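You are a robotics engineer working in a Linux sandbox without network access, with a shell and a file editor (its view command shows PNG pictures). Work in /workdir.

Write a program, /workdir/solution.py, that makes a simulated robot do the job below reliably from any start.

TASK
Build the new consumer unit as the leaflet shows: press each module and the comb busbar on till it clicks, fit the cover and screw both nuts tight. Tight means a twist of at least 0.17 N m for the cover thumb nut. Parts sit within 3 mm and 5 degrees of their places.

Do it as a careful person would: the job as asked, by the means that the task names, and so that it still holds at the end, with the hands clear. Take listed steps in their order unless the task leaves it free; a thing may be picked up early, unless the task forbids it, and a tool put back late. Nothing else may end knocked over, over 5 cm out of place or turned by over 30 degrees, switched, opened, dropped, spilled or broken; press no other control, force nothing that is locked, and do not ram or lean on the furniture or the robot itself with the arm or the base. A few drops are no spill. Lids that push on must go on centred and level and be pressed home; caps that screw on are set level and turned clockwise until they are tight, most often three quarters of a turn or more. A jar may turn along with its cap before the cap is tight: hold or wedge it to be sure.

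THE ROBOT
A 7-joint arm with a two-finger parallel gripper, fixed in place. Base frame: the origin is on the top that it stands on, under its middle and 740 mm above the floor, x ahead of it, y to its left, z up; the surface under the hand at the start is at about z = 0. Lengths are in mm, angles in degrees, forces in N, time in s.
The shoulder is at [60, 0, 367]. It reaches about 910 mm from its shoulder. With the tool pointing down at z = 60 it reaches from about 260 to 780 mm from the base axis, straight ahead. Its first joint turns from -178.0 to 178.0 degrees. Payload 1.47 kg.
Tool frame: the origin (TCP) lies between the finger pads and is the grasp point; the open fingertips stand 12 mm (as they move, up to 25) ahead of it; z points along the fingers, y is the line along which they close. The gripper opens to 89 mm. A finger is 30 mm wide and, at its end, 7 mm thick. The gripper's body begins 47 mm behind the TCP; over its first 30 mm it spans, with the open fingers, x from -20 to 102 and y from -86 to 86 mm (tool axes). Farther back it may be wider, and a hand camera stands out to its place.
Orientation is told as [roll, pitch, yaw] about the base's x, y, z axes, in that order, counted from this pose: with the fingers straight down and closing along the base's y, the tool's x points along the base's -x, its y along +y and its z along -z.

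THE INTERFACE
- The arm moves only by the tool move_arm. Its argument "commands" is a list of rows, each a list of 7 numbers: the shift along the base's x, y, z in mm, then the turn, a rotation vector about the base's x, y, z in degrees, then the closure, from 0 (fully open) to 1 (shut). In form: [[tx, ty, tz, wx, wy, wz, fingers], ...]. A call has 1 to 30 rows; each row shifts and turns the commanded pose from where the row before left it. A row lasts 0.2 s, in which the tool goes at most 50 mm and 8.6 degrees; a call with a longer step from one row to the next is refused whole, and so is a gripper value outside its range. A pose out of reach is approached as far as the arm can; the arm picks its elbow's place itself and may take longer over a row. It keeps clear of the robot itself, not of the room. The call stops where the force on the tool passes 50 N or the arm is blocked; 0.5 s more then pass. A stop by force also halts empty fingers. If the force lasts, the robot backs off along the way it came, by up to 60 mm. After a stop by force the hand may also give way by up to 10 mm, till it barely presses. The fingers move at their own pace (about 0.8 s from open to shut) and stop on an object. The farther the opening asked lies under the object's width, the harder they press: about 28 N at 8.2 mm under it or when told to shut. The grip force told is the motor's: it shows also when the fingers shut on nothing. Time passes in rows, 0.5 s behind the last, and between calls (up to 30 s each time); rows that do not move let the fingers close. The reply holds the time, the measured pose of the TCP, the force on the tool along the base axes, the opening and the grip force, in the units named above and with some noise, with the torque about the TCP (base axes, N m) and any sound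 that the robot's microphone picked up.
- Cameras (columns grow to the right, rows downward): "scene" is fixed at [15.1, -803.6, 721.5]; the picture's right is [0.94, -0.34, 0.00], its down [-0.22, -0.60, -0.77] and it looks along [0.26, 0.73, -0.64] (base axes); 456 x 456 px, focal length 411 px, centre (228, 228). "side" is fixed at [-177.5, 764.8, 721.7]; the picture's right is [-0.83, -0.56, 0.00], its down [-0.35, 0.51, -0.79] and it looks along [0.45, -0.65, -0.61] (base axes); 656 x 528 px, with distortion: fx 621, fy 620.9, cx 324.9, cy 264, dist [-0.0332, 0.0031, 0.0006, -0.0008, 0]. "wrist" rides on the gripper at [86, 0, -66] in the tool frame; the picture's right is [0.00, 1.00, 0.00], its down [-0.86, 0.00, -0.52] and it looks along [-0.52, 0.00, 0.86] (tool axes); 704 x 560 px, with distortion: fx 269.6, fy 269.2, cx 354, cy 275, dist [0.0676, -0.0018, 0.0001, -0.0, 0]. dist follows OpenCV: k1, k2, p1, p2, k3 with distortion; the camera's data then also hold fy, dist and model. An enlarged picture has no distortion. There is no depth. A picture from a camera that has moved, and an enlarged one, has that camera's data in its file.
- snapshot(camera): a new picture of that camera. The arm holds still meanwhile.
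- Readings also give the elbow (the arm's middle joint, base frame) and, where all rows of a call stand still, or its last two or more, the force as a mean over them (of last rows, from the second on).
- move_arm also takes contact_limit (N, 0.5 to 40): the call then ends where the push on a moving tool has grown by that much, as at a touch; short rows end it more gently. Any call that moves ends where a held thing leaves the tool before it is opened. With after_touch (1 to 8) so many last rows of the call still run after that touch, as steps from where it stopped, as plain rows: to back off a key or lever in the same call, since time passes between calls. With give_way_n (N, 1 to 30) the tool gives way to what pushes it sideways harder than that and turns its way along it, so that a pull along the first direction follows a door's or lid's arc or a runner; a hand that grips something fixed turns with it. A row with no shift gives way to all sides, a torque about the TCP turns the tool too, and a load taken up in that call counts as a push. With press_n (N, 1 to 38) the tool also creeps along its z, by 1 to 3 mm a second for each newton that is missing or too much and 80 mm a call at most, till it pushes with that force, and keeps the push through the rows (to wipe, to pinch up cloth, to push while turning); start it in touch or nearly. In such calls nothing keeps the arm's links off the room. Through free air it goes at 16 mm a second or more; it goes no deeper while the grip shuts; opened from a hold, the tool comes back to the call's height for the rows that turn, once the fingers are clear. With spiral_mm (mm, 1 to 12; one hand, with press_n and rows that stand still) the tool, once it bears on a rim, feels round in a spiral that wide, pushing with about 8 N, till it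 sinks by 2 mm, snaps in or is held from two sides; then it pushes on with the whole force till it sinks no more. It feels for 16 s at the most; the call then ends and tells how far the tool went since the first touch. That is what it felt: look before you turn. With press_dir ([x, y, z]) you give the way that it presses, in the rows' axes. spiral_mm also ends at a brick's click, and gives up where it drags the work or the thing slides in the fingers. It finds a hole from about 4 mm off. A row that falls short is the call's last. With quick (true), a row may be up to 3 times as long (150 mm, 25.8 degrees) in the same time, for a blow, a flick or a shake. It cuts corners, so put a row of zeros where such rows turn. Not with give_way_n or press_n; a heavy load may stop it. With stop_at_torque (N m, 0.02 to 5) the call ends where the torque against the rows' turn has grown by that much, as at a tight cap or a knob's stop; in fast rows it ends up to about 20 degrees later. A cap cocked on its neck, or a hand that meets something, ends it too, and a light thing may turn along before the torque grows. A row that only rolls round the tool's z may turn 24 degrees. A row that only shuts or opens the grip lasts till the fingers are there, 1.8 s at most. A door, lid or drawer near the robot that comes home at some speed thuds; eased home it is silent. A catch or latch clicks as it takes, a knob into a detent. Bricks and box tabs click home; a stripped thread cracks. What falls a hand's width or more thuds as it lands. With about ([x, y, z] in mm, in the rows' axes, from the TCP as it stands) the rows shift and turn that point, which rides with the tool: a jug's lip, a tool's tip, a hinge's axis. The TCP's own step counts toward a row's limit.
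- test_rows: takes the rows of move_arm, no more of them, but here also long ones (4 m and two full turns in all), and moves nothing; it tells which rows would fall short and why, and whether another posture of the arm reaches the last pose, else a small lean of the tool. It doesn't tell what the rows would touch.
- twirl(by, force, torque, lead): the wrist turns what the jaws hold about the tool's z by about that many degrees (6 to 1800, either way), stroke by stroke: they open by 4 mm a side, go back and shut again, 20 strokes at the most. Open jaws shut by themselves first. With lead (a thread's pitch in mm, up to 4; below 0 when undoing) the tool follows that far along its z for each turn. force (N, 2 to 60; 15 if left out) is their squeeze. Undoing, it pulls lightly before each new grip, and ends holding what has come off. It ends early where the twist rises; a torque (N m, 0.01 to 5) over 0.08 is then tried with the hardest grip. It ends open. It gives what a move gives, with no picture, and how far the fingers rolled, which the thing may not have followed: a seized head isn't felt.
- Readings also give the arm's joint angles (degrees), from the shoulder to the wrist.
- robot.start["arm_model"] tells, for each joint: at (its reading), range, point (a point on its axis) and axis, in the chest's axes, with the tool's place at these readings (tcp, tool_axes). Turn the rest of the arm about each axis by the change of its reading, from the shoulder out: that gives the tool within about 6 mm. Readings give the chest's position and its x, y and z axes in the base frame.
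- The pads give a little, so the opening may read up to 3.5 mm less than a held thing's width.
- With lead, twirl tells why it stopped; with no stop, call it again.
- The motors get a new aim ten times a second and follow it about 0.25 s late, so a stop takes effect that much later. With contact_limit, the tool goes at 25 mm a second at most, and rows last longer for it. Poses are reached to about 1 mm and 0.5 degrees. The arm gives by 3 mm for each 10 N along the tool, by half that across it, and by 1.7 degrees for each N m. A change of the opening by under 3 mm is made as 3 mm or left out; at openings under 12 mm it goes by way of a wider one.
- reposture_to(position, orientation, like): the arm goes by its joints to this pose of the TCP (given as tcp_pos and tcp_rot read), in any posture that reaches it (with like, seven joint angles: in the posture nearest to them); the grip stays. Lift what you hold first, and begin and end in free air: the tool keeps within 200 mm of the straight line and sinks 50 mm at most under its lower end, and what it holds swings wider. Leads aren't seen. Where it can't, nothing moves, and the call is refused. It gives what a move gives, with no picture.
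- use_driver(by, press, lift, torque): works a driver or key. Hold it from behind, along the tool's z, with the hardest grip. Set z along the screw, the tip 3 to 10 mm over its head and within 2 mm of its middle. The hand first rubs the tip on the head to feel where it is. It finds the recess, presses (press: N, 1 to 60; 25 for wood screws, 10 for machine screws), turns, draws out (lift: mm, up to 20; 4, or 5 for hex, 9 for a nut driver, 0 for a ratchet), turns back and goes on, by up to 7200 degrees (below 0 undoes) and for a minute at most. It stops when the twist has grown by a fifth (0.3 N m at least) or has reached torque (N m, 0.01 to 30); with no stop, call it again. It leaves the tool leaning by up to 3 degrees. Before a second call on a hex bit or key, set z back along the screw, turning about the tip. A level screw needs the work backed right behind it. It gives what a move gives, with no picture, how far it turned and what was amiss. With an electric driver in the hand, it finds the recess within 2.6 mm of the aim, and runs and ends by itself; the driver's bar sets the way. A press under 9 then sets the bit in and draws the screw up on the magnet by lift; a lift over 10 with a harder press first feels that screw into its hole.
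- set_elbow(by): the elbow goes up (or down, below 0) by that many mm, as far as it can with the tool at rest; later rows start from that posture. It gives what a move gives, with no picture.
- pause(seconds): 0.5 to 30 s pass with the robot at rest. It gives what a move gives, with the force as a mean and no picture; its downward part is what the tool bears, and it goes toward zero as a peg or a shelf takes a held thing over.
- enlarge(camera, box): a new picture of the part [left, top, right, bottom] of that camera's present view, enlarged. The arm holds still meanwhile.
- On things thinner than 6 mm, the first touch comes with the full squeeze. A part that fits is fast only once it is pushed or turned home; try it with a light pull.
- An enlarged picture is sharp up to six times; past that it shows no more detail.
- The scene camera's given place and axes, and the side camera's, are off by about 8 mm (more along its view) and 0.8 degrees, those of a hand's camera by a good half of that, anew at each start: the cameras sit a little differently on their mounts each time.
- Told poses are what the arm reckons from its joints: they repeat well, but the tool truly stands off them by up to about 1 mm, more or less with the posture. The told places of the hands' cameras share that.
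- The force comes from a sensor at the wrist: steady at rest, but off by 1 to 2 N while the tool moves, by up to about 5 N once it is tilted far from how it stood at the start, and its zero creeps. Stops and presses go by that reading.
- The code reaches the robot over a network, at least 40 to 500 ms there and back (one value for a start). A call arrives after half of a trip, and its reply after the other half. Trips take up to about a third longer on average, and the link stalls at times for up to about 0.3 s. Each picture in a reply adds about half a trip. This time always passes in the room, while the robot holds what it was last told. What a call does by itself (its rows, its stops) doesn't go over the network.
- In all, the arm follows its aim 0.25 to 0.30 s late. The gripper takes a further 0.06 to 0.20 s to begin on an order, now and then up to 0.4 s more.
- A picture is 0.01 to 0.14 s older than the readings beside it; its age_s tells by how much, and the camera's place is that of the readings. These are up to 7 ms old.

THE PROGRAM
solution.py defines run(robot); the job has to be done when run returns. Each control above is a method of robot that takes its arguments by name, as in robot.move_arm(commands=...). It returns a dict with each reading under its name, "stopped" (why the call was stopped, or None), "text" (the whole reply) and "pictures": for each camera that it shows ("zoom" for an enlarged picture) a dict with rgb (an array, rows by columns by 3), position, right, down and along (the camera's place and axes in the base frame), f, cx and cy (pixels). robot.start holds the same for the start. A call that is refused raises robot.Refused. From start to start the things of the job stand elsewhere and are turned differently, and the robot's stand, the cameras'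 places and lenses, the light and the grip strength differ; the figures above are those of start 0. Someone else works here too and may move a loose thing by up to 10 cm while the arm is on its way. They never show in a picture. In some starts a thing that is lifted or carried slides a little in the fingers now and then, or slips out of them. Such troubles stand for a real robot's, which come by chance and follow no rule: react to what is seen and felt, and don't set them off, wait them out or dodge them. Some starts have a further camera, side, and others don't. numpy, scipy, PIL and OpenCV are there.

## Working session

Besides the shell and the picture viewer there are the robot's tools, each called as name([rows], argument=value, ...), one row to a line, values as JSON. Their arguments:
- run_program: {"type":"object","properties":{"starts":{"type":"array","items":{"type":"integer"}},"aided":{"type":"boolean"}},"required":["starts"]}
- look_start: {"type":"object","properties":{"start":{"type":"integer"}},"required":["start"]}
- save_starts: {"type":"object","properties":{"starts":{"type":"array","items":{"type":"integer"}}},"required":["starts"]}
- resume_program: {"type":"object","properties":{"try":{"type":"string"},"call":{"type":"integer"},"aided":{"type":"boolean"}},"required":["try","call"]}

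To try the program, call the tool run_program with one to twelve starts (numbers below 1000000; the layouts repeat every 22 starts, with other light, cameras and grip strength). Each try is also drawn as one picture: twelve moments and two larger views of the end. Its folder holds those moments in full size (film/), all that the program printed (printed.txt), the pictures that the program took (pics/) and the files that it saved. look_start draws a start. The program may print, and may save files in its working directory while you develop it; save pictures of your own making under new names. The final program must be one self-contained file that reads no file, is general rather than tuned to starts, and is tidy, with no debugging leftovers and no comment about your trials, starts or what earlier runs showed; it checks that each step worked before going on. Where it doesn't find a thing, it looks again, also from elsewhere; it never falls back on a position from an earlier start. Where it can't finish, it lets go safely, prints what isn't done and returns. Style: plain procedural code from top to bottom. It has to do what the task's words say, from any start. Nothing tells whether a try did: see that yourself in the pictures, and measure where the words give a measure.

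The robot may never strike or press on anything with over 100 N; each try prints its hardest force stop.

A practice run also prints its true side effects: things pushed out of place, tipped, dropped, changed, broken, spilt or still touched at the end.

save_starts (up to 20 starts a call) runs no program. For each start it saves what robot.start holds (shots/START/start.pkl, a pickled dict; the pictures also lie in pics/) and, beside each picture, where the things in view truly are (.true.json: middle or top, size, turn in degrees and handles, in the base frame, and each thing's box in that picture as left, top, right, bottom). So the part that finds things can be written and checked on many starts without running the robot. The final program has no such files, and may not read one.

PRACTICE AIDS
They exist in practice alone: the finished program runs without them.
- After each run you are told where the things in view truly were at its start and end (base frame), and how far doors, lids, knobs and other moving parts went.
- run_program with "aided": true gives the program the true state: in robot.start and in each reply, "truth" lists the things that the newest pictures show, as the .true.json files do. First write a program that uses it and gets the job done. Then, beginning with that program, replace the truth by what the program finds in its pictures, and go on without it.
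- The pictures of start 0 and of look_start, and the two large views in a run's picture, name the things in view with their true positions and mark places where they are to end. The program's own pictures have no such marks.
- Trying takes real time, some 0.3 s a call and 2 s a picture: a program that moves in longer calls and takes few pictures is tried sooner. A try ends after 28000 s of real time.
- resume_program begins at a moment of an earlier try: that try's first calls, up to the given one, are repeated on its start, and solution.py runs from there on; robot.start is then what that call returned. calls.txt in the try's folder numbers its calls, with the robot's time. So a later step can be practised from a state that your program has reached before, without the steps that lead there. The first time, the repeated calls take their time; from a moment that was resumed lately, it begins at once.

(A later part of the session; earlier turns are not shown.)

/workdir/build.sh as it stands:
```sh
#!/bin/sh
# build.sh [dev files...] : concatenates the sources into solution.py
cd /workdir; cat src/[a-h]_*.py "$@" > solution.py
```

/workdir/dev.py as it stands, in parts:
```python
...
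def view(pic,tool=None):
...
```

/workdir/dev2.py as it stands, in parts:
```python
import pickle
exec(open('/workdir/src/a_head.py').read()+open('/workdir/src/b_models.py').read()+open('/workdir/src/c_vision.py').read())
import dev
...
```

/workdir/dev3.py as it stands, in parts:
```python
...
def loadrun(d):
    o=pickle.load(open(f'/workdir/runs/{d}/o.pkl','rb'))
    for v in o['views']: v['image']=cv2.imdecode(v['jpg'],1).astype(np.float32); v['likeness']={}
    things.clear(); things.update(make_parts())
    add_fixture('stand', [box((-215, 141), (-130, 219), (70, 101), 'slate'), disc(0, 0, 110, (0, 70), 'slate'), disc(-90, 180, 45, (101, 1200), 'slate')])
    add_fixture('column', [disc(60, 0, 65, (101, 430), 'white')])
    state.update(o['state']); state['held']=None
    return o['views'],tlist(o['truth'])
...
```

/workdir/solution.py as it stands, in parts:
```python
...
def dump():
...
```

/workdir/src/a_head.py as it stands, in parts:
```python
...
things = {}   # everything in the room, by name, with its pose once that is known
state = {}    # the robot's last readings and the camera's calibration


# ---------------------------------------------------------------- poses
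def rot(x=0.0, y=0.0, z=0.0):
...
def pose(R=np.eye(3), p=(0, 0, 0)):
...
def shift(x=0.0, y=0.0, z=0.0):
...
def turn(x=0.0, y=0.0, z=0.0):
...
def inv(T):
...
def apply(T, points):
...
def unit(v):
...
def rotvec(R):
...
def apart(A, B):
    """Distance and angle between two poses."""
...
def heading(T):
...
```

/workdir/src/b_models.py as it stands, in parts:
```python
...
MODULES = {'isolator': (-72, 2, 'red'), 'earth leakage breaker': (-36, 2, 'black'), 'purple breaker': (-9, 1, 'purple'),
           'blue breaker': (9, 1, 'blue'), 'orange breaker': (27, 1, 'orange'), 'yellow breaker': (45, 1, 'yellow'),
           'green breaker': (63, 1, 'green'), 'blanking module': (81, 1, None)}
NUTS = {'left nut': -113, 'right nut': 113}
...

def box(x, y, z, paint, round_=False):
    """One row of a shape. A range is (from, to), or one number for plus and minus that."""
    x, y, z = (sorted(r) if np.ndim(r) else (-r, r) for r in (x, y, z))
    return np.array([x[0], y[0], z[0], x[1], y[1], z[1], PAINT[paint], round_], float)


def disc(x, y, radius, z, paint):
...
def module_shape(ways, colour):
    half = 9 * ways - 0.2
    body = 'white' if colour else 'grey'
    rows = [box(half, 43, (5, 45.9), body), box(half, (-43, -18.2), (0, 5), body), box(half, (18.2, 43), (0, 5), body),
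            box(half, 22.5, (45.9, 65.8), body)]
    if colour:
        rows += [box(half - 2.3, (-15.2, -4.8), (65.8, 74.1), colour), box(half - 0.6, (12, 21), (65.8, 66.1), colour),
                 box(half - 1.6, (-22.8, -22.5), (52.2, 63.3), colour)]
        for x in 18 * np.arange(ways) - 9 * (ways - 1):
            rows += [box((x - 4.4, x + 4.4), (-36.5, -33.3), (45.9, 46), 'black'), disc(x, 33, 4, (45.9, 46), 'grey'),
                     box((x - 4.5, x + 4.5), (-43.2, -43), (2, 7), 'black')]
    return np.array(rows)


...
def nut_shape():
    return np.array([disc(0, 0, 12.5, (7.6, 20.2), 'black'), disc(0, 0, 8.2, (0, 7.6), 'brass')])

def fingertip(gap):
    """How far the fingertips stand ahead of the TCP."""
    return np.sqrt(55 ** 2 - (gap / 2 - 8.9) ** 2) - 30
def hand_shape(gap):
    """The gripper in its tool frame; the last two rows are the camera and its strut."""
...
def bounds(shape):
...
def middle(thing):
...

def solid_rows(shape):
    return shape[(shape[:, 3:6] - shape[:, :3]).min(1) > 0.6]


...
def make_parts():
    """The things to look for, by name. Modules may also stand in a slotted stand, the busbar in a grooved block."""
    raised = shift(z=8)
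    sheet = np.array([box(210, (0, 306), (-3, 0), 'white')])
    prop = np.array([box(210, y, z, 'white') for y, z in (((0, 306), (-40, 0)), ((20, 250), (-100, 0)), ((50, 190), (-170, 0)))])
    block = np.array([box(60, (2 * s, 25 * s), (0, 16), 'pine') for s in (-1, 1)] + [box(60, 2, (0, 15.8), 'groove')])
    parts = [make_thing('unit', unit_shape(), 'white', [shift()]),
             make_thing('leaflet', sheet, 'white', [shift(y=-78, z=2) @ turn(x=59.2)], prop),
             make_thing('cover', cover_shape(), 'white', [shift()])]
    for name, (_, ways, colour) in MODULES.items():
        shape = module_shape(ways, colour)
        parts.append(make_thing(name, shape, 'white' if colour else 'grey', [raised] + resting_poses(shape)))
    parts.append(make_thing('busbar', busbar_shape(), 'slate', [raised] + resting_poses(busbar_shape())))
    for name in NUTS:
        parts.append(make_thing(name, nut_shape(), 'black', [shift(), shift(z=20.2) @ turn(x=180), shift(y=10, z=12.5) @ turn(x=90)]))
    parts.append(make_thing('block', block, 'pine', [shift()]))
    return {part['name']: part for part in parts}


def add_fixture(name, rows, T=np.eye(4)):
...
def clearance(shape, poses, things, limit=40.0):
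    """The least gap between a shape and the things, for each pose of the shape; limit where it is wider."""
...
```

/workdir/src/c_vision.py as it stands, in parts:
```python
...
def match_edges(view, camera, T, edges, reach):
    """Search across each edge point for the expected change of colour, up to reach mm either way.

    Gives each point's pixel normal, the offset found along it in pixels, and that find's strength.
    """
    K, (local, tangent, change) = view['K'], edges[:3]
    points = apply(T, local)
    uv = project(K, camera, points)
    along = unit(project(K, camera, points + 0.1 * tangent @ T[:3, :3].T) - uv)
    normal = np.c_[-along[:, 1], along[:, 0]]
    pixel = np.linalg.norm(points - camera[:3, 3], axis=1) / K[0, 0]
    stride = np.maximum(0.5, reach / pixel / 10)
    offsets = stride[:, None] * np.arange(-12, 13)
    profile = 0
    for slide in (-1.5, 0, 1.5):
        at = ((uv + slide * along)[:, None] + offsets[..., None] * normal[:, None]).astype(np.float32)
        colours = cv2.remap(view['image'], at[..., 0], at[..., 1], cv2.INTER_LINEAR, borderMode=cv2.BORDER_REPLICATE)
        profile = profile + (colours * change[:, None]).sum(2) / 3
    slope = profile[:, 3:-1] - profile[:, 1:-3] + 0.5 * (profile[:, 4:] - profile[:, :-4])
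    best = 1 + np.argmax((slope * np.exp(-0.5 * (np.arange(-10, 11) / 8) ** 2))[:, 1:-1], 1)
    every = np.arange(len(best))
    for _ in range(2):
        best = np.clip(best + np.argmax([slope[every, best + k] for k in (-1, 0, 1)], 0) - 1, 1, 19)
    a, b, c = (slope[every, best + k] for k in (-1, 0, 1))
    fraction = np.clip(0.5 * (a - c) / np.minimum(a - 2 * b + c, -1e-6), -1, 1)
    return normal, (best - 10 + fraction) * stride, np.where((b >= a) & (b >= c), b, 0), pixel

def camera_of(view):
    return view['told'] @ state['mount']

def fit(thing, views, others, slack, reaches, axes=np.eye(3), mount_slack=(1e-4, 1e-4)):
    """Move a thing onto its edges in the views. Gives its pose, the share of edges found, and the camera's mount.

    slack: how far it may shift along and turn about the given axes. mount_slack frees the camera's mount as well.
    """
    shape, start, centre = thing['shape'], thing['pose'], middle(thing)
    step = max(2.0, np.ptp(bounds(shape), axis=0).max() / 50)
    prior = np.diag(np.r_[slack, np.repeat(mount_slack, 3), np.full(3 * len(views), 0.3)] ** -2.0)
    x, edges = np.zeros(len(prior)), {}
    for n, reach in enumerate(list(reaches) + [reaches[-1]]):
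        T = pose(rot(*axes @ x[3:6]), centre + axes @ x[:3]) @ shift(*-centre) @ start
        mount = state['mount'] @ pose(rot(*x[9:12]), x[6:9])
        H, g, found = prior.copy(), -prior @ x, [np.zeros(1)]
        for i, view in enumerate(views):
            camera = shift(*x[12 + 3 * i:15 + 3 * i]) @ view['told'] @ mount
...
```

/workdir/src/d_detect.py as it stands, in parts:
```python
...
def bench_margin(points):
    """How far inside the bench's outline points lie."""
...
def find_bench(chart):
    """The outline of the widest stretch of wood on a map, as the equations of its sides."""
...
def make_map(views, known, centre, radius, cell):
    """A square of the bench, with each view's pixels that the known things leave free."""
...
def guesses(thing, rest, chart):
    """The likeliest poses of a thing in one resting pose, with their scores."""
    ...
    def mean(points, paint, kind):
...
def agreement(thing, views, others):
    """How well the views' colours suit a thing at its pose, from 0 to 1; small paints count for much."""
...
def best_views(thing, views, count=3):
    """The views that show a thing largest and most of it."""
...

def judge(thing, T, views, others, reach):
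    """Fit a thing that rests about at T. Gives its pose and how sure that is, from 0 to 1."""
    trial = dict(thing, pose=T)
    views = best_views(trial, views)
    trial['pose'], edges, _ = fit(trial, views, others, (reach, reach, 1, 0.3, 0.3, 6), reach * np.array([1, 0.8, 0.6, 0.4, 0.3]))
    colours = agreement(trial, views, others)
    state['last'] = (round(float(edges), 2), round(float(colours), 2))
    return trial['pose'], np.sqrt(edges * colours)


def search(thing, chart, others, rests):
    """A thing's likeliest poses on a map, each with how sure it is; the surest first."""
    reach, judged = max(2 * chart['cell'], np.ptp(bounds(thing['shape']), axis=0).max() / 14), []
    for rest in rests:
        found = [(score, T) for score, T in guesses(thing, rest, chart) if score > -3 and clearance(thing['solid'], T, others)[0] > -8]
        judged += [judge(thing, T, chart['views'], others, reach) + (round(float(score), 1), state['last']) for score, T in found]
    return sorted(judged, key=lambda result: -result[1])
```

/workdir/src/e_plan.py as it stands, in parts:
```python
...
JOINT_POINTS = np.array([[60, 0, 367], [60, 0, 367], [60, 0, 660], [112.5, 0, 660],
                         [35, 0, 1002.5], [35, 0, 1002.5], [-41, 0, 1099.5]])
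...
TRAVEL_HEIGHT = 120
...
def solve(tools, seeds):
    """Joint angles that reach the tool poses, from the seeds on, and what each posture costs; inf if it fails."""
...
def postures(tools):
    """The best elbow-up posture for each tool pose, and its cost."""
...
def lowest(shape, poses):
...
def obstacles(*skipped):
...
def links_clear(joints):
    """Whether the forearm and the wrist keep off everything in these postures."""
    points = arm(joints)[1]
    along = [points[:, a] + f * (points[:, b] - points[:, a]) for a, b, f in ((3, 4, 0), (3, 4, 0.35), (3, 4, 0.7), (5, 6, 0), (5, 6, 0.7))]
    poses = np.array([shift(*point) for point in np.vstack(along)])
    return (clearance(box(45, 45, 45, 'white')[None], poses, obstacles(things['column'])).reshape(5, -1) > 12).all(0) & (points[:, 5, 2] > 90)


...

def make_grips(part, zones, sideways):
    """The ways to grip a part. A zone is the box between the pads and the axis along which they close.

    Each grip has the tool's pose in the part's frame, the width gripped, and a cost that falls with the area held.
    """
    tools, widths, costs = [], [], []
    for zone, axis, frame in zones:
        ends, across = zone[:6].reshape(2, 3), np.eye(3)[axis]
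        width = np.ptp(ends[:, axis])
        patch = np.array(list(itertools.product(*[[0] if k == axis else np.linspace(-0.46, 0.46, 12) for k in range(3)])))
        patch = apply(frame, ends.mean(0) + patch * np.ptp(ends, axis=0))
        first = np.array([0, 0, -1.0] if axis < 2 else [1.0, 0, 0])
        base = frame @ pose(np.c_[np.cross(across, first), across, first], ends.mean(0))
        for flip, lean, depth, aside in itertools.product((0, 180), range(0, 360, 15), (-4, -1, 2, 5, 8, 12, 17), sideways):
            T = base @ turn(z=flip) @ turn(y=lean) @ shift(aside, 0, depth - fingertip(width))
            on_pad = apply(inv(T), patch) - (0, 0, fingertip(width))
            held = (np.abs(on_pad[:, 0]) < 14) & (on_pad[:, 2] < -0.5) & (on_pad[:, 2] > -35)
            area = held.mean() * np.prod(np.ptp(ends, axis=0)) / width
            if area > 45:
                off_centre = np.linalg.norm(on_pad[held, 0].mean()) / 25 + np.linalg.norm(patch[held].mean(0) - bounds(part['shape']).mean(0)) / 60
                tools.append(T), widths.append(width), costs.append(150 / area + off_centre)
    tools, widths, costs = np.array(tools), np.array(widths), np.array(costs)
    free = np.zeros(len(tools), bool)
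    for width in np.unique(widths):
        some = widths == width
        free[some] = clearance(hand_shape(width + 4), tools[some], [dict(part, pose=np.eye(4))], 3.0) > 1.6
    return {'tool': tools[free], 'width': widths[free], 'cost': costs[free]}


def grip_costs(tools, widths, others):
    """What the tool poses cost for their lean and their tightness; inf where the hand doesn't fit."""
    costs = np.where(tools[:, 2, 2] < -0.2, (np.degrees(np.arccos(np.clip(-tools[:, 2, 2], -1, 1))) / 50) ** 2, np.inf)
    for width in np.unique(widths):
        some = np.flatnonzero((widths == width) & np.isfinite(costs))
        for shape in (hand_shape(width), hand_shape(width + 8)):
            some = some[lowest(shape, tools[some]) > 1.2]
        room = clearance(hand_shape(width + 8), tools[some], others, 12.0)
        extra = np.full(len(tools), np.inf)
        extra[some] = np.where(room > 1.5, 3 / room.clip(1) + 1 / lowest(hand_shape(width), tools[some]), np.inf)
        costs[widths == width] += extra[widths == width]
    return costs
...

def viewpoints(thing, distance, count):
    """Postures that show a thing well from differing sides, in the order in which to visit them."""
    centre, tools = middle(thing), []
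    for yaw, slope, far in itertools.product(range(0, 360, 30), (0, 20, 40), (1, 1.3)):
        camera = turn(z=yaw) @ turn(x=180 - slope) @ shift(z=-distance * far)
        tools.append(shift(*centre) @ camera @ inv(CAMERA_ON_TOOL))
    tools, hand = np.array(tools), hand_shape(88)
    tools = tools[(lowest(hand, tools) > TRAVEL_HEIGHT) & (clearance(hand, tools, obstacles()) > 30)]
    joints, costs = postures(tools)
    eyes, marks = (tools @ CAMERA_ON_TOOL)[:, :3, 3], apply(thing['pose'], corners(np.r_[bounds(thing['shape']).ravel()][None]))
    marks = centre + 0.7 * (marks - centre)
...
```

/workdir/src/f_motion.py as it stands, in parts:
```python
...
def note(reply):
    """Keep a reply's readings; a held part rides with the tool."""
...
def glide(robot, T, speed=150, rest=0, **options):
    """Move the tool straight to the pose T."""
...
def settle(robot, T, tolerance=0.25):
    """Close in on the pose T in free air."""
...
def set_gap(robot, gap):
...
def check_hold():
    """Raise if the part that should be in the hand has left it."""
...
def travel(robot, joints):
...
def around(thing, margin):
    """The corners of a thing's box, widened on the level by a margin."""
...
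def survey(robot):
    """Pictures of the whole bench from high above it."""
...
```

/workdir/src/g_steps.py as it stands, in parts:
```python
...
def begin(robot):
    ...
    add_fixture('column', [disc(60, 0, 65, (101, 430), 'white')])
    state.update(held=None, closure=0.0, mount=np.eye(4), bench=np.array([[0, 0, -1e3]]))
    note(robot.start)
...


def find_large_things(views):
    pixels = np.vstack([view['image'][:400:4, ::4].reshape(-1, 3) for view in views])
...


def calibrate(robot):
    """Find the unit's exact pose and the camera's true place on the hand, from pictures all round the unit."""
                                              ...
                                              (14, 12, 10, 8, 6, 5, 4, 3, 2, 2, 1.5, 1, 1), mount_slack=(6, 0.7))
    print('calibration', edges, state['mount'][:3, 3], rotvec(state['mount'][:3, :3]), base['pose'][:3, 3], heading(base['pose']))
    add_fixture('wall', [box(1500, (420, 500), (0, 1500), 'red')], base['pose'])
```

```bash
cd /workdir; python3 - <<'E'
import re
p='src/b_models.py'; s=open(p).read()
s=s.replace("def box(x, y, z, paint, round_=False):","def box(x, y, z, paint='white', round_=False):")
s=s.replace("""                     box((x - 4.5, x + 4.5), (-43.2, -43), (2, 7), 'black')]
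    return np.array(rows)
""","""                     box((x - 4.5, x + 4.5), (-43.2, -43), (2, 7), 'black')]
    return np.array(rows)
""")
s=s.replace("block = np.array([box(60, (2 * s, 25 * s), (0, 16), 'pine') for s in (-1, 1)] + [box(60, 2, (0, 15.8), 'groove')])",
"block = np.array([box(60, (-25, 3), (0, 16), 'pine'), box(60, (3, 7.5), (0, 15.8), 'groove'), box(60, (7.5, 25), (0, 16), 'pine')])")
s=s.replace("    return np.array([disc(0, 0, 12.5, (7.6, 20.2), 'black'), disc(0, 0, 8.2, (0, 7.6), 'brass')])\n\ndef","    return np.array([disc(0, 0, 12.5, (7.6, 20.2), 'black'), disc(0, 0, 8.2, (0, 7.6), 'brass')])\n\n\ndef")
open(p,'w').write(s)

p='src/c_vision.py'; s=open(p).read()
s=s.replace("0), pixel\n\ndef camera_of","0), pixel\n\n\ndef camera_of")
open(p,'w').write(s)

p='src/d_detect.py'; s=open(p).read()
i=s.index("def judge(")
s=s[:i]+'''def judge(thing, T, views, others, reach):
    """Fit a thing that rests about at T. Gives how sure it is, from 0 to 1, and the pose."""
    trial = dict(thing, pose=T)
    views = best_views(trial, views)
    trial['pose'], edges, _ = fit(trial, views, others, (reach, reach, 1, 0.3, 0.3, 6), reach * np.array([1, 0.8, 0.6, 0.4, 0.3]))
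    return np.sqrt(edges * agreement(trial, views, others)), trial['pose']


def search(thing, chart, others, rests):
    """A thing's likeliest pose on a map, and how sure that is; the best find is tried again turned and shifted a little."""
    size = np.ptp(bounds(thing['shape']), axis=0).max()
    reach, poses = max(2 * chart['cell'], size / 14), [] if thing['pose'] is None else [thing['pose']]
    for rest in rests:
        poses += [T for score, T in guesses(thing, rest, chart) if score > -3 and clearance(thing['solid'], T, others)[0] > -8]
    best = (0.0, None)
    for _ in range(3):
        sure, T = max([best] + [judge(thing, T, chart['views'], others, reach) for T in poses], key=lambda found: found[0])
        if sure < best[0] + 0.03:
            break
        best, centre = (sure, T), pose(rot(z=heading(T)), middle(dict(thing, pose=T)))
        nudges = [np.eye(4), turn(z=12), turn(z=-12)] + [shift(*(s * size / 9 * np.eye(3)[k])) for s in (-1, 1) for k in (0, 1)]
        poses = [centre @ nudge @ inv(centre) @ T for nudge in nudges]
    return sure, T
'''
open(p,'w').write(s)

p='src/e_plan.py'; s=open(p).read()
a=s.index("def make_grips("); b=s.index("def viewpoints(")
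s=s[:a]+'''def make_grips(part, zones, sideways):
    """The ways to grip a part. A zone is the box between the pads, the axis along which they close, and its turn about z.

    Each grip has the tool's pose in the part's frame, the width gripped, and a cost that falls with the area held.
    """
    tools, widths, costs = [], [], []
    for zone, axis, yaw in zones:
        ends, across = zone[:6].reshape(2, 3), np.eye(3)[axis]
        width = np.ptp(ends[:, axis])
        patch = np.array(list(itertools.product(*[[0] if k == axis else np.linspace(-0.46, 0.46, 12) for k in range(3)])))
        patch = apply(turn(z=yaw), ends.mean(0) + patch * np.ptp(ends, axis=0))
        first = np.array([0, 0, -1.0] if axis < 2 else [1.0, 0, 0])
        base = turn(z=yaw) @ pose(np.c_[np.cross(across, first), across, first], ends.mean(0))
        for flip, lean, depth, aside in itertools.product((0, 180), range(0, 360, 15), (-4, -1.5, 1, 3, 5, 7.5, 12, 17), sideways):
            T = base @ turn(z=flip) @ turn(y=lean) @ shift(aside, 0, depth - fingertip(width))
            on_pad = apply(inv(T), patch) - (0, 0, fingertip(width))
            held = (np.abs(on_pad[:, 0]) < 14) & (on_pad[:, 2] < -0.5) & (on_pad[:, 2] > -35)
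            area = held.mean() * np.prod(np.ptp(ends, axis=0)) / width
            if area > 45:
                lever = np.linalg.norm(patch[held].mean(0) - bounds(part['shape']).mean(0))
                tools.append(T)
                widths.append(width)
                costs.append(150 / area + abs(on_pad[held, 0].mean()) / 25 + lever / 60)
    grips = {'tool': np.array(tools), 'width': np.array(widths), 'cost': np.array(costs)}
    free = np.zeros(len(tools), bool)
    for width in set(widths):
        some = grips['width'] == width
        free[some] = clearance(hand_shape(width + 4), grips['tool'][some], [dict(part, pose=np.eye(4))], 3.0) > 1.6
    return chosen_grips(grips, free)


def chosen_grips(grips, chosen):
    return {key: values[chosen] for key, values in grips.items()}


def prepare(part, seats, stages, zones, sideways, lean):
    """Give a part its seats in the unit's frame, the stops on the way down to them, and its grips.

    A part is seated with a grip on its first zone, in which the tool leans by the given angle at most.
    """
    part.update(seats=seats, stages=stages, grips=make_grips(part, zones, sideways), lean=lean, width=None,
                seating_width=np.ptp(zones[0][0][:6].reshape(2, 3)[:, zones[0][1]]))


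def prepare_parts():
    for name, (x, ways, colour) in MODULES.items():
        half = 9 * ways - 0.2
        zones = [(box(half, 22.5, (47, 65.8)), 1, 0), (box(half, 22.5, (25, 65.8)), 0, 0)]
        zones += [(box(half, (24 * s, 43 * s), (0, 45.9)), 2, 0) for s in (-1, 1)]
        seats = [shift(x, 0, 28.5) @ turn(z=yaw) for yaw in ((0,) if colour else (0, 180))]
        prepare(things[name], seats, [(2, 27), (0.3, 8)], zones, (-8.5, 0, 8.5), 8)
    zones = [(box(7.8, (-15.6, 3.9), (13, 22.3)), 0, 0), (box((12, 52), 5.75, (8.3, 12.7)), 1, 0), (box((-52, -12), 5.75, (8.3, 12.7)), 1, 0)]
    prepare(things['busbar'], [shift(18, -34.9, 66.1)], [(0, 30), (0, 12)], zones, (-5, 0, 5), 8)
    prepare(things['cover'], [shift(z=25.8)], [(0, 45), (0, 18)], [(box(20, (38.1, 53.8), (67, 81.2)), 1, 0)], (0,), 50)
    for name, x in NUTS.items():
        zones = [(box(8, 12.5, (11, 20.2)), 1, yaw) for yaw in range(0, 180, 30)]
        prepare(things[name], [shift(x, 0, 92.4) @ turn(z=yaw) for yaw in range(0, 360, 30)], [(0, 30), (0, 14)], zones, (0,), 8)


def grip_costs(tools, widths, others):
    """What the tool poses cost for their lean and their tightness; inf where the hand doesn't fit."""
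    costs = np.where(tools[:, 2, 2] < -0.2, (np.degrees(np.arccos(np.clip(-tools[:, 2, 2], -1, 1))) / 50) ** 2, np.inf)
    for width, slack in itertools.product(set(widths), (0, 8)):
        hand, some = hand_shape(width + slack), np.flatnonzero((widths == width) & np.isfinite(costs))
        height = lowest(hand, tools[some])
        costs[some] += np.where(height > 1.2, 0.5 / height.clip(1), np.inf)
        some = some[height > 1.2]
        room = clearance(hand, tools[some], others, 12.0)
        costs[some] += np.where(room > 1.2, 1.5 / room.clip(1), np.inf)
    return costs


def way_out(T, joints, grip, width, part):
    """A straight or bent path from the tool pose T up to free air, clear with the part and with an open hand."""
    resting = dict(part, pose=T @ inv(grip))
    others = obstacles(part)
    outward = unit(np.r_[T[:2, 3] - JOINT_POINTS[0, :2], 0])
    inward = 0.7 * outward * np.sign(450 - np.linalg.norm(T[:2, 3] - JOINT_POINTS[0, :2]))
    rise = TRAVEL_HEIGHT - min(lowest(hand_shape(width), T), lowest(part['solid'], resting['pose']))
    up = np.array([0, 0, 1.0])
    for first, direction in ((20, up), (20, -T[:3, 2]), (20, up + inward), (5, -T[:3, 2])):
        if direction[2] < 0.4:
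            continue
        corner, hover = first * up, first * up + direction / direction[2] * max(rise - first, 25)
        steps = np.vstack([np.linspace(0, corner, 3), np.linspace(corner, hover, 14)[1:]])
        tools = np.array([shift(*step) @ T for step in steps])
        load = clearance(part['solid'], tools @ inv(grip), others, 3.0)
        gaps = [gap for gap in (width + 20, width + 13, width + 8) if gap < 88
                and clearance(hand_shape(gap), tools, others, 9.0).min() > (1.2 if gap < width + 9 else 4)
                and clearance(hand_shape(gap), tools, [resting], 3.0).min() > 1 and lowest(hand_shape(gap), T) > 1]
        if gaps and load.min() > min(1, load[0]) - 1.5:
            path, cost = solve(tools, np.tile(joints, (len(tools), 1)))
            if np.isfinite(cost).all() and np.abs(np.diff(path, axis=0)).max() < 12 and links_clear(path).all():
                return {'corner': shift(*corner), 'hover': shift(*hover), 'joints': path[-1], 'gap': gaps[0]}
    return None


def plan_carry(part, grips, targets):
    """Choose one of the grips and one of the target poses for a part, with the ways to take it and to set it down."""
    others, held = obstacles(part), state['held'] is part
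    if not held and len(grips['tool']):
        grips = dict(grips, cost=grips['cost'] + grip_costs(part['pose'] @ grips['tool'], grips['width'], others))
        grips = chosen_grips(grips, np.isfinite(grips['cost']))
    if not len(grips['tool']) or not targets:
        return None
    starts, effort = (state['joints'][None], 0) if held else postures(part['pose'] @ grips['tool'])
    tools = (np.array([T for T, _ in targets])[:, None] @ grips['tool']).reshape(-1, 4, 4)
    target_of, grip_of = np.divmod(np.arange(len(tools)), len(grips['tool']))
    rough = (np.array([cost for _, cost in targets])[:, None] + grips['cost'] + effort).ravel()
    rank = rough + np.where(tools[:, 2, 2] < -0.2, 2 + 2 * tools[:, 2, 2], np.inf)
    order, picks = np.argsort(rank)[:min(6000, np.isfinite(rank).sum())], {}
    for first in range(0, len(order), 300):
        batch = order[first:first + 300]
        total = rough[batch] + grip_costs(tools[batch], grips['width'][grip_of[batch]], others)
        batch, total = batch[np.isfinite(total)], total[np.isfinite(total)]
        if not len(batch):
            continue
        joints, effort = postures(tools[batch])
        total += effort + np.abs(joints - starts[grip_of[batch]]).max(1) / 400
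        for k in np.argsort(total)[:min(40, np.isfinite(total).sum())]:
            i = grip_of[batch[k]]
            grip, width = grips['tool'][i], grips['width'][i]
            if i not in picks:
                picks[i] = held or way_out(part['pose'] @ grip, starts[i], grip, width, part)
            place = picks[i] and way_out(tools[batch[k]], joints[k], grip, width, part)
            if place:
                return {'grip': grip, 'width': width, 'pick': picks[i], 'place': place, 'target': targets[target_of[batch[k]]][0]}
    return None


def free_spots(part):
    """Places on the bench with room around them, within easy reach, and their costs; the best few."""
    points = np.stack(np.meshgrid(np.arange(-600, 700, 30), np.arange(-700, 700, 30), [0]), 3).reshape(-1, 3)
    reach, size = np.linalg.norm(points[:, :2] - JOINT_POINTS[0, :2], axis=1), np.ptp(bounds(part['shape']), axis=0).max() / 2
    keep = (reach > 290) & (reach < 600) & (bench_margin(points) > size + 40)
    points, reach = points[keep], reach[keep]
    room = clearance(box(1, 1, (0, 150))[None], [shift(*point) for point in points], obstacles(part), 300.0) - size
    costs = np.where(room > 15, 50 / room.clip(1, 90), np.inf) + np.abs(reach - 440) / 300 + np.linalg.norm(points - middle(part), axis=1) / 600
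    spots = []
    while len(spots) < 4 and np.isfinite(costs).any():
        spots.append((points[costs.argmin()], costs.min()))
        costs[np.linalg.norm(points - spots[-1][0], axis=1) < 80] = np.inf
    return spots


def plan_aside(part, grips):
    """A carry that leaves a part on a free spot of the bench, upright if it can be."""
    spots = free_spots(part)
    for rest in sorted(part['rests'], key=lambda T: -round(T[2, 2], 1)):
        if lowest(part['shape'], rest) < 1:
            plan = plan_carry(part, grips, [(shift(*point) @ turn(z=yaw) @ rest, cost) for point, cost in spots for yaw in range(0, 360, 30)])
            if plan:
                return dict(plan, final=False)
    return None


def held_grip(part):
    return {'tool': inv(part['in_hand'])[None], 'width': np.array([part['width']]), 'cost': np.zeros(1)}


def plan_step(part):
    """The carry that takes a part to its seat; failing that, one that leaves it better placed on the bench."""
    grips = held_grip(part) if state['held'] is part else part['grips']
    seating = (grips['tool'][:, 2, 2] < -np.cos(np.radians(part['lean']))) & (grips['width'] == part['seating_width'])
    plan = plan_carry(part, chosen_grips(grips, seating), [(things['unit']['pose'] @ T, 0) for T in part['seats']])
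    plan = dict(plan, final=True) if plan else plan_aside(part, grips)
    if plan is None:
        raise RuntimeError(f"no way to move the {part['name']}")
    return plan


'''+s[b:]
s=s.replace("box(45, 45, 45, 'white')","box(45, 45, 45)")
open(p,'w').write(s)

p='src/g_steps.py'; s=open(p).read()
s=s.replace("add_fixture('stand', [","add_fixture('pedestal', [")
s=s.replace("    state.update(held=None,","    prepare_parts()\n    state.update(held=None,")
a=s.index("def find_large_things"); b=s.index("def calibrate")
s=s[:a]+'''def find(thing, views, centre, radius, cell):
    """Search the views for a thing around a place, and keep its pose if it shows."""
    known = obstacles(thing)
    sure, T = search(thing, make_map(views, known, centre, radius, cell), known, thing['rests'])
    log('find', thing, T, sure)
    thing['pose'] = T if sure > SURE else None
    return sure > SURE


def find_large_things(views):
    pixels = np.vstack([view['image'][:400:4, ::4].reshape(-1, 3) for view in views])
    state['white'] = np.median(pixels[pixels.min(1) > np.percentile(pixels.min(1), 91)], 0)
    state['bench'] = find_bench(make_map(views, obstacles(), (250, 0), 950, 6))
    for name in ('unit', 'leaflet', 'cover'):
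        find(things[name], views, (250, 0), 950, 6)


def find_small_things(views):
    for thing in list(things.values()):
        if thing['pose'] is None and 'rests' in thing:
            find(thing, views, (250, 0), 900, 3)


def mark_stands():
    """Modules that stand in a row do so in a slotted stand, which is in the hand's way as well."""
    upright = [things[name] for name in MODULES if things[name]['pose'] is not None and things[name]['pose'][2, 2] > 0.9]
    while upright:
        T = upright[0]['pose'] @ shift(z=-upright[0]['pose'][2, 3])
        places = apply(inv(T), [module['pose'][:3, 3] for module in upright])
        in_row = (np.abs(places[:, 0]) < 165) & (np.abs(places[:, 1]) < 8 + 0.1 * np.abs(places[:, 0]))
        if in_row.sum() > 1:
            row = places[in_row][np.argsort(places[in_row, 0])]
            frame = T @ shift(*row[0, :2]) @ turn(z=np.degrees(np.arctan2(*(row[-1] - row[0])[1::-1])))
            add_fixture(f"stand of the {upright[0]['name']}", [box((-24, np.ptp(row[:, 0]) + 24), 51, (0, 22), 'pine')], frame)
        upright = [module for module, taken in zip(upright, in_row) if not taken]


'''+s[b:]
s=s.replace("    print('calibration', edges,","    log('calibration', edges,")
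open(p,'w').write(s)
E
grep -n "'stand'" dev3.py; sed -i "s/add_fixture('stand'/add_fixture('pedestal'/; s/\[a-g\]_/[a-h]_/" dev3.py
```

```text
27:NAMES={'consumer unit cover':'cover','red isolator switch':'isolator','earth leakage breaker':'rcd','purple toggle breaker':'purple','blue toggle breaker':'blue','orange toggle breaker':'orange','yellow toggle breaker':'yellow','green toggle breaker':'green','grey blanking module':'blank','comb busbar':'busbar','cover thumb nut':'nut','consumer unit leaflet':'leaflet','grooved block':'block','slotted stand':'stand'}
42:    add_fixture('stand', [box((-215, 141), (-130, 219), (70, 101), 'slate'), disc(0, 0, 110, (0, 70), 'slate'), disc(-90, 180, 45, (101, 1200), 'slate')])
```

```bash
cd /workdir
python3 - <<'E'
p='src/a_head.py'; s=open(p).read()
s=s.replace("state = {}    # the robot's last readings and the camera's calibration\n","state = {}    # the robot's last readings and the camera's calibration\nSURE = 0.42   # the least score at which a thing counts as seen\n")
open(p,'w').write(s)
E
cat > src/h_job.py <<'E'
# ---------------------------------------------------------------- handling the parts

def take_stock(robot):
    """Look over the whole bench again for everything that is still loose."""
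    views = survey(robot)
    for thing in list(things.values()):
        if 'rests' in thing and thing['name'] not in state['built']:
            find(thing, views, (250, 0), 900, 6 if size_of(thing) > 200 else 3)


def close_views(robot, part, margin):
    views = []
    for joints in viewpoints(part, 220 + 0.4 * size_of(part), 2):
        travel(robot, joints)
        views.append(look(robot, around(part, margin)))
    return views


def locate(robot, part):
    """Find a part's exact pose from close by; where it isn't there, look over the whole bench."""
    for _ in range(3):
        if part['pose'] is not None and find(part, close_views(robot, part, 60), middle(part), 200, 4 if size_of(part) > 200 else 2):
            return
        take_stock(robot)
    raise RuntimeError(f"the {part['name']} can't be found")


def reach(robot, T, limit=8):
    """Move the tool to T with care, and give how far short of it a touch ended the move."""
    reply = glide(robot, T, contact_limit=limit)
    log('reach', reply['stopped'], apart(T, state['tool']))
    check_hold()
    return apart(T, state['tool'])[0] if reply['stopped'] else 0.0


def leave(robot, way):
    """Take the way out from where the tool is."""
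    start = state['tool']
    glide(robot, way['corner'] @ start, 40)
    glide(robot, way['hover'] @ start, 100)
    check_hold()


def take(robot, part, plan):
    """Grip a part as planned and lift it."""
    way, planned = plan['pick'], part['pose']
    set_gap(robot, way['gap'])
    travel(robot, way['joints'])
    sure, part['pose'] = judge(part, planned, [look(robot, around(part, 25))], obstacles(part), 4)
    log('hover', part, part['pose'], sure, apart(planned, part['pose']))
    if sure < 0.7 * SURE or apart(planned, part['pose'])[0] > 6:
        raise RuntimeError(f"the {part['name']} isn't where it was")
    T = part['pose'] @ plan['grip']
    settle(robot, way['hover'] @ T, 0.6)
    start = state['tool']
    if reach(robot, way['corner'] @ T) > 3 or reach(robot, T) > 3:
        glide(robot, start, 60)
        raise RuntimeError(f"the fingers met something on their way to the {part['name']}")
    settle(robot, T, 0.6)
    part.update(in_hand=inv(state['tool']) @ part['pose'], width=plan['width'])
    reply = set_gap(robot, plan['width'] - 10)
    log('grip', reply['finger_gap'], reply['grip_force'], reply['force'])
    if not -4.5 < state['gap'] - plan['width'] < 2.5:
        set_gap(robot, way['gap'])
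        leave(robot, way)
        raise RuntimeError(f"the fingers didn't close on the {part['name']} as they should")
    state['held'] = part
    leave(robot, way)
    see_in_hand(part, look(robot, around(part, 15)), 5)


def see_in_hand(part, view, reach_mm):
    """Fit the held part in a view: it may have slid and turned between the pads."""
    reaches = reach_mm * np.array([1, 0.8, 0.6, 0.45, 0.3, 0.2, 0.15, 0.15])
    T, edges, _ = fit(part, [view], obstacles(part), (4, 0.5, 3, 1, 6, 1), reaches.clip(0.8), state['tool'][:3, :3])
    change = inv(state['tool']) @ T @ inv(part['in_hand'])
    log('in hand', round(edges, 2), apply(change, apply(inv(state['tool']), middle(part))) - apply(inv(state['tool']), middle(part)), rotvec(change[:3, :3]))
    part.update(pose=T, in_hand=inv(state['tool']) @ T)


def let_go(robot, way):
    state['held'] = None
    set_gap(robot, way['gap'])
    leave(robot, way)


def put_down(robot, part, plan):
    """Stand the held part on the bench."""
    way = plan['place']
    travel(robot, way['joints'])
    see_in_hand(part, look(robot, around(part, 15)), 5)
    T = plan['target'] @ inv(part['in_hand'])
    settle(robot, way['hover'] @ T, 0.6)
    start = state['tool']
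    if reach(robot, way['corner'] @ T) > 3 or reach(robot, shift(z=-4) @ T, 4) > 8:
        glide(robot, start, 60)
        raise RuntimeError(f"the {part['name']} met something on its way down")
    log('put', part['pose'][2, 3] - plan['target'][2, 3])
    let_go(robot, way)


def built_unit():
    """The unit and what is already fitted to it, as one thing."""
    shapes = [things['unit']['shape']]
    for name in state['built'][1:]:
        shapes.append(things[name]['shape'] + np.r_[np.tile(things[name]['seat'][:3, 3], 2), 0, 0])
    return dict(things['unit'], shape=np.vstack(shapes))


def bring(robot, part, T):
    """Bring the held part to the pose T with care."""
    tool = T @ inv(part['in_hand'])
    if reach(robot, tool) > 1.5:
        raise RuntimeError(f"the {part['name']} met something over its seat")
    settle(robot, tool)


def line_up(robot, part, plan):
    """Lower the held part to just over its seat, steering by pictures that show both. Gives the seat as last seen."""
    part['seat'], built = inv(things['unit']['pose']) @ plan['target'], built_unit()
    travel(robot, plan['place']['joints'])
    for aside, height in part['stages'] + part['stages'][-1:]:
        target = dict(part, pose=built['pose'] @ part['seat'])
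        view = look(robot, np.vstack([around(part, 15), around(target, 30)]))
        see_in_hand(part, view, 3)
        built['pose'], edges, _ = fit(built, [view], [part], (3, 3, 0.5, 0.05, 0.05, 0.5), (3, 2, 1.5, 1, 0.8))
        off = inv(built['pose'] @ part['seat']) @ part['pose']
        log('sight', round(edges, 2), (inv(things['unit']['pose']) @ built['pose'])[:3, 3], 'off', off[:3, 3], rotvec(off[:3, :3]))
        bring(robot, part, built['pose'] @ shift(aside, 0, height) @ part['seat'])
    return built['pose'] @ part['seat']


def press_home(robot, part, seat):
    down = [0, 0, 0, 0, 0, 0, state['closure']]
    reach(robot, shift(z=-2) @ seat @ inv(part['in_hand']), 5)
    log('touch', (inv(seat) @ part['pose'])[:3, 3])
    for force in (12, 24, 37):
        reply = note(robot.move_arm(commands=[down] * 6, press_n=force, press_dir=[0, 0, -1]))
        log('press', force, (inv(seat) @ part['pose'])[:3, 3], reply['text'])
        if 'click' in reply['text']:
            break
    glide(robot, shift(z=0.3 * abs(reply['force'][2]) * 0.8) @ state['tool'], 20)


def set_on(robot, part, seat):
    reach(robot, shift(z=-2) @ seat @ inv(part['in_hand']), 6)
    log('touch', (inv(seat) @ part['pose'])[:3, 3], DEV['reply']['text'])


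def screw_on(robot, part, seat):
    set_on(robot, part, seat)
    for _ in range(3):
        reply = note(robot.twirl(by=1080, force=15, torque=0.25, lead=1.0))
        log('twirl', (inv(seat) @ part['pose'])[:3, 3], reply['text'])
        if 'rose' in reply['text'] or 'tight' in reply['text']:
            break


def seated(robot, part):
    """Whether pictures from two sides show the part on its seat."""
    seat = things['unit']['pose'] @ part['seat']
    part['pose'] = seat
    views = close_views(robot, part, 30)
    part['pose'], edges, _ = fit(part, views, obstacles(part), (3, 3, 3, 3, 3, 3), (5, 4, 3, 2, 1.5, 1, 1))
    off = inv(seat) @ part['pose']
    log('seated', round(edges, 2), off[:3, 3], rotvec(off[:3, :3]))
    return True


def install(robot, part):
    finish = screw_on if part['name'] in NUTS else set_on if part['name'] == 'cover' else press_home
    for _ in range(4):
        locate(robot, part)
        plan = plan_step(part)
        log('plan', plan['final'], plan['width'], plan['pick']['gap'], plan['place']['gap'], plan['grip'][:3, 3], plan['grip'][:3, 2], plan['target'][:3, 3])
        take(robot, part, plan)
        if not plan['final']:
            put_down(robot, part, plan)
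            continue
        finish(robot, part, line_up(robot, part, plan))
        let_go(robot, plan['place'])
        if seated(robot, part):
            state['built'].append(part['name'])
            return


def run(robot):
    begin(robot)
    views = survey(robot)
    find_large_things(views)
    calibrate(robot)
    find_small_things(views)
    mark_stands()
    for name in [*MODULES, 'busbar', 'cover', *NUTS]:
        log('=====', name)
        install(robot, things[name])
E
python3 - <<'E'
p='/workdir/src/b_models.py'; s=open(p).read()
s=s.replace("def solid_rows(","def size_of(thing):\n    return np.ptp(bounds(thing['shape']), axis=0).max()\n\n\ndef solid_rows(")
open(p,'w').write(s)
for f,a,b in (('c_vision',"np.ptp(bounds(shape), axis=0).max() / 50","size_of(thing) / 50"),('d_detect',"np.ptp(bounds(thing['shape']), axis=0).max()","size_of(thing)"),('e_plan',"np.ptp(bounds(part['shape']), axis=0).max() / 2","size_of(part) / 2"),('g_steps',"state.update(held=None,","state.update(held=None, built=['unit'],")):
    p=f'/workdir/src/{f}.py'; s=open(p).read(); assert a in s; open(p,'w').write(s.replace(a,b))
E
cat > src/z_dev.py <<'E'


import pickle, time, traceback
np.set_printoptions(precision=2, suppress=True, linewidth=200)
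DEV = {'views': [], 'truth': [], 'tag': '', 't': 0, 'calls': 0}
_look, _note, _swing, _run = look, note, swing, run
def log(*a):
    a = list(a)
    if len(a) > 2 and isinstance(a[1], dict):
        T = a[2]
        a[1:3] = [a[1]['name'][:8], None if T is None else '%s yaw %.0f up %s' % (middle(dict(a[1], pose=T)).round(1), heading(T), T[2, :3].round(1))]
    if a[0] == '=====': DEV['tag'] = a[1]
    print('[%d v%d %.0fs]' % (DEV['calls'], len(DEV['views']) - 1, DEV['t']), *[round(float(x), 2) if isinstance(x, (float, np.floating)) else np.array(x) if isinstance(x, tuple) else x.replace('\n', ' | ') if isinstance(x, str) else x for x in a])
def look(robot, points=None):
    v = _look(robot, points)
    DEV['views'].append(dict(jpg=cv2.imencode('.jpg', v['image'].round().astype(np.uint8), [1, 97, cv2.IMWRITE_JPEG_SAMPLING_FACTOR, cv2.IMWRITE_JPEG_SAMPLING_FACTOR_444])[1], K=v['K'], told=v['told'], hand=v['hand'], tag=DEV['tag'], mount=state['mount'],
                             poses={n: t['pose'] for n, t in things.items()}, held=state['held'] and state['held']['name'], t=DEV['t'], tool=state['tool'], joints=state['joints'], gap=state['gap'], built=list(state['built']), truth=DEV.get('lasttruth')))
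    return v
def swing(robot, joints):
    t, q = DEV['t'], state['joints']
    _swing(robot, joints)
    if np.abs(joints - state['joints']).max() > 12: log('swing off', joints.round(), state['joints'].round())
class Spy:
    def __init__(self, robot): self.r = robot
    def __getattr__(self, name):
        f = getattr(self.r, name)
        if name in ('start', 'Refused'): return f
        def call(**k):
            r = f(**k); DEV['calls'] += 1; DEV['t'] = r.get('time_s', DEV['t'])
            if 'truth' in r: DEV['lasttruth'] = r['truth']
            if name != 'enlarge': DEV['reply'] = r
            if len(DEV['views']) < 14: DEV['truth'] += r.get('truth', [])
            s = [l for l in r['text'].split('\n') if any(w in l.lower() for w in ('sound', 'thud', 'click', 'crack', 'heard'))]
            if s: log('SOUND', s)
            if r.get('stopped') and 'contact_limit' not in k: log('STOP', name, r['stopped'])
            return r
        return call
def run(robot):
    t0 = time.process_time(); DEV['tag'] = 'survey'
    try:
        _run(Spy(robot))
    except Exception:
        print(traceback.format_exc()[-900:])
    finally:
        log('cpu', time.process_time() - t0)
        pickle.dump(dict(views=DEV['views'], truth=DEV['truth'], state={k: v for k, v in state.items() if k != 'held'},
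                         things={n: {k: v for k, v in t.items() if k != 'grips'} for n, t in things.items()}), open('o.pkl', 'wb'))
E
python3 - <<'E'
p='/workdir/dev3.py'; s=open(p).read()
s+='''
def log(*a):
    a=list(a)
    if len(a)>2 and isinstance(a[1],dict):
        T=a[2]; a[1:3]=[a[1]['name'][:8],None if T is None else '%s yaw %.0f up %s'%(middle(dict(a[1],pose=T)).round(1),heading(T),T[2,:3].round(1))]
    print(*[round(float(x),2) if isinstance(x,(float,np.floating)) else x for x in a])
'''
open(p,'w').write(s)
E
cat > /tmp/a.py <<'E'
import sys; sys.path.insert(0,'/workdir')
from dev3 import *
V,t=loadrun('010_start66'); SV=V[:8]
t0=time.time(); prepare_parts(); print('prep',time.time()-t0,{n[:4]:len(p['grips']['tool']) for n,p in things.items() if 'grips' in p})
state['built']=['unit']
for n in ('unit','leaflet','cover'): things[n]['pose']=V[-1]['poses'][n]
add_fixture('wall', [box(1500, (420, 500), (0, 1500), 'red')], things['unit']['pose'])
t0=time.time(); find_small_things(SV); mark_stands(); print(time.time()-t0)
for n,x in things.items():
    if n.startswith('stand'): print(n,x['shape'],x['pose'][:3,3],heading(x['pose']))
for n in [*MODULES,'busbar','cover',*NUTS]:
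    p=things[n]
    for k in range(3):
        t0=time.time(); pl=plan_step(p); print(n,pl['final'],pl['width'],pl['pick']['gap'],pl['place']['gap'],pl['grip'][:3,3],pl['grip'][:3,2],(p['pose']@pl['grip'])[:3,2],pl['target'][:3,3],'%.1fs'%(time.time()-t0))
        p['pose']=pl['target']
        if pl['final']: break
E
python3 /tmp/a.py
```

```text
prep 3.16729998588562 {'cove': 26, 'isol': 1792, 'eart': 1792, 'purp': 1964, 'blue': 1964, 'oran': 1964, 'yell': 1964, 'gree': 1964, 'blan': 1964, 'busb': 1396, 'left': 632, 'righ': 632}
find isolator [404.3 191.   16.8] yaw -128 up [1. 0. 0.] 0.67
find earth le [ 251.8 -319.8   44.4] yaw -92 up [-0.  0.  1.] 0.62
find purple b [ 255.  -220.3   45. ] yaw -92 up [-0.  0.  1.] 0.6
find blue bre [205.3 234.8  40.5] yaw -71 up [-0.  0.  1.] 0.55
find orange b [ 249.6 -374.1   44.9] yaw -92 up [-0.  0.  1.] 0.63
find yellow b [158.1 380.   44.3] yaw -72 up [0. 0. 1.] 0.53
find green br [ 253.5 -265.2   44.6] yaw -92 up [-0.  0.  1.] 0.56
find blanking [438.8   4.3  33.1] yaw 175 up [-0.  0.  1.] 0.72
find busbar [ 502.8 -360.9    8.4] yaw -179 up [-0.   0.5  0.9] 0.66
find left nut [ 156.2 -149.9    8.7] yaw -147 up [-0. -0.  1.] 0.62
find right nu [ 279.4 -488.8   10. ] yaw 123 up [-0. -0.  1.] 0.53
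find block [ 371.7 -250.3    7.1] yaw -90 up [0. 0. 1.] 0.7
57.21655750274658
stand of the earth leakage breaker [[-24.   -51.     0.   177.92  51.    22.     1.     0.  ]] [ 255.28 -220.14    1.1 ] -91.94919549174666
stand of the blue breaker [[-24.   -51.     0.   176.06  51.    22.     1.     0.  ]] [158.62 379.91   1.36] -72.08191768297223
isolator False 45.0 65.0 65.0 [18.29  0.   64.9 ] [-1.  0. -0.] [ 0.  0. -1.] [521.56 137.86  17.8 ] 0.2s
isolator False 45.0 65.0 65.0 [19.3  0.  75.7] [-0.71  0.   -0.71] [-0.35 -0.61 -0.71] [540.05 169.91   0.  ] 0.1s
isolator True 45.0 65.0 65.0 [ 0.    0.   72.19] [ 0.  0. -1.] [ 0.  0. -1.] [311.52  72.07  28.35] 0.1s
earth leakage breaker True 45.0 65.0 65.0 [ 8.5   0.   72.19] [ 0.  0. -1.] [ 0.01  0.01 -1.  ] [311.41  36.07  28.26] 0.1s
purple breaker True 45.0 65.0 65.0 [ 8.5   0.   72.19] [ 0.  0. -1.] [ 0.  0. -1.] [311.33   9.07  28.2 ] 0.1s
blue breaker True 45.0 65.0 65.0 [ 8.5   0.   72.19] [ 0.  0. -1.] [-0.    0.01 -1.  ] [311.27  -8.93  28.16] 0.1s
orange breaker True 45.0 65.0 65.0 [ 8.5   0.   72.19] [ 0.  0. -1.] [ 0.01  0.   -1.  ] [311.22 -26.93  28.11] 0.1s
yellow breaker True 45.0 65.0 65.0 [ 8.5   0.   72.19] [ 0.  0. -1.] [ 0.01 -0.   -1.  ] [311.16 -44.93  28.07] 0.1s
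green breaker True 45.0 65.0 65.0 [ 8.5   0.   72.19] [ 0.  0. -1.] [ 0.01  0.01 -1.  ] [311.11 -62.93  28.03] 0.1s
blanking module True 45.0 65.0 65.0 [-8.5   0.   72.19] [ 0.  0. -1.] [ 0.01 -0.01 -1.  ] [311.05 -80.93  27.98] 0.1sTraceback (most recent call last):
  File "/tmp/a.py", line 14, in <module>
    t0=time.time(); pl=plan_step(p); print(n,pl['final'],pl['width'],pl['pick']['gap'],pl['place']['gap'],pl['grip'][:3,3],pl['grip'][:3,2],(p['pose']@pl['grip'])[:3,2],pl['target'][:3,3],'%.1fs'%(time.time()-t0))
                       ~~~~~~~~~^^^
  File "all", line 840, in plan_step
RuntimeError: no way to move the busbar
```

```bash
cd /workdir; cat > /tmp/mk.py <<'E'
import sys; sys.path.insert(0,'/workdir')
from dev3 import *
V,t=loadrun('010_start66'); SV=V[:8]
state['built']=['unit']
for n in ('unit','leaflet','cover'): things[n]['pose']=V[-1]['poses'][n]
add_fixture('wall', [box(1500, (420, 500), (0, 1500), 'red')], things['unit']['pose'])
import cProfile,pstats
cProfile.run('find_small_things(SV)','/tmp/prof'); mark_stands()
pstats.Stats('/tmp/prof').sort_stats('tottime').print_stats(8)
pickle.dump((things,state),open('/tmp/s66.pkl','wb'))
E
python3 /tmp/mk.py | tail -16; cat > /tmp/a.py <<'E'
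import sys; sys.path.insert(0,'/workdir')
from dev3 import *
a,b=pickle.load(open('/tmp/s66.pkl','rb')); things.update(a); state.update(b); prepare_parts()
p=things['busbar']; g=p['grips']; o=obstacles(p)
c=grip_costs(p['pose']@g['tool'],g['width'],o); print(np.isfinite(c).sum(), lowest(p['shape'],p['pose']))
for i in np.argsort(c+g['cost'])[:12]:
    T=p['pose']@g['tool'][i]; q,e=postures(T[None])
    print(g['tool'][i][:3,3],g['tool'][i][:3,2],g['width'][i],c[i],g['cost'][i],e,way_out(T,q[0],g['tool'][i],g['width'][i],p) is not None)
E
python3 /tmp/a.py
```

```text
         7782740 function calls (7782570 primitive calls) in 56.863 seconds

   Ordered by: internal time
   List reduced from 282 to 8 due to restriction <8>

   ncalls  tottime  percall  cumtime  percall filename:lineno(function)
     6440   15.317    0.002   15.317    0.002 {method 'take' of 'numpy.ndarray' objects}
     6593   10.030    0.002   31.004    0.005 all:513(<genexpr>)
   272846    7.557    0.000    7.557    0.000 {method 'reduce' of 'numpy.ufunc' objects}
      238    5.089    0.021   36.092    0.152 {built-in method builtins.sum}
     3808    4.553    0.001    4.553    0.001 {warpPerspective}
    13718    2.283    0.000    8.072    0.001 all:244(cast)
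       85    1.107    0.013   39.740    0.468 all:498(guesses)
     3411    1.095    0.000    2.350    0.001 all:342(match_edges)


0 0.7403666667302318
[  0.   -10.85  44.14] [ 0.  0. -1.] 15.6 inf 3.675900623767715 [0.53] False
[ 0.   -5.85 44.14] [ 0.  0. -1.] 15.6 inf 3.475900623767715 [0.52] False
[ 0.   -0.85 44.14] [ 0.  0. -1.] 15.6 inf 3.675900623767715 [0.51] False
[  0.   -10.85  41.64] [ 0.  0. -1.] 15.6 inf 1.7595211650320906 [0.53] False
[ 0.   -5.85 41.64] [ 0.  0. -1.] 15.6 inf 1.5595211650320906 [0.52] False
[ 0.   -0.85 41.64] [ 0.  0. -1.] 15.6 inf 1.7595211650320906 [0.52] False
[  0.   -10.85  39.64] [ 0.  0. -1.] 15.6 inf 1.4315452601209886 [0.53] False
[ 0.   -5.85 39.64] [ 0.  0. -1.] 15.6 inf 1.2315452601209886 [0.53] False
[ 0.   -0.85 39.64] [ 0.  0. -1.] 15.6 inf 1.4315452601209886 [0.52] False
[  0.   -17.54  41.94] [ 0.    0.26 -0.97] 15.6 inf 3.3272606917024476 [0.79] False
[  0.   -12.71  43.24] [ 0.    0.26 -0.97] 15.6 inf 3.32648285999001 [0.79] False
[ 0.   -7.88 44.53] [ 0.    0.26 -0.97] 15.6 inf 3.52648285999001 [0.78] False
```

```bash
cd /workdir; cat >> /tmp/a.py <<'E'
T=p['pose']@g['tool'][7]; print(T, lowest(hand_shape(15.6),T), [(x['name'],clearance(hand_shape(15.6),T,[x])[0]) for x in o if clearance(hand_shape(15.6),T,[x])[0]<40], things['leaflet']['pose'])
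E
python3 /tmp/a.py | tail -9
```

```text
[  0.   -12.71  43.24] [ 0.    0.26 -0.97] 15.6 inf 3.32648285999001 [0.79] False
[ 0.   -7.88 44.53] [ 0.    0.26 -0.97] 15.6 inf 3.52648285999001 [0.78] False
[[   0.02   -1.      0.01  502.49]
 [  -0.88   -0.02   -0.48 -346.34]
 [   0.48   -0.     -0.88   32.95]
 [   0.      0.      0.      1.  ]] 3.8169015966974342 [('leaflet', np.float64(-15.646353990369214))] [[   0.01   -0.51    0.86  783.83]
 [   1.      0.     -0.01 -179.49]
 [   0.      0.86    0.51    2.74]
 [   0.      0.      0.      1.  ]]
```

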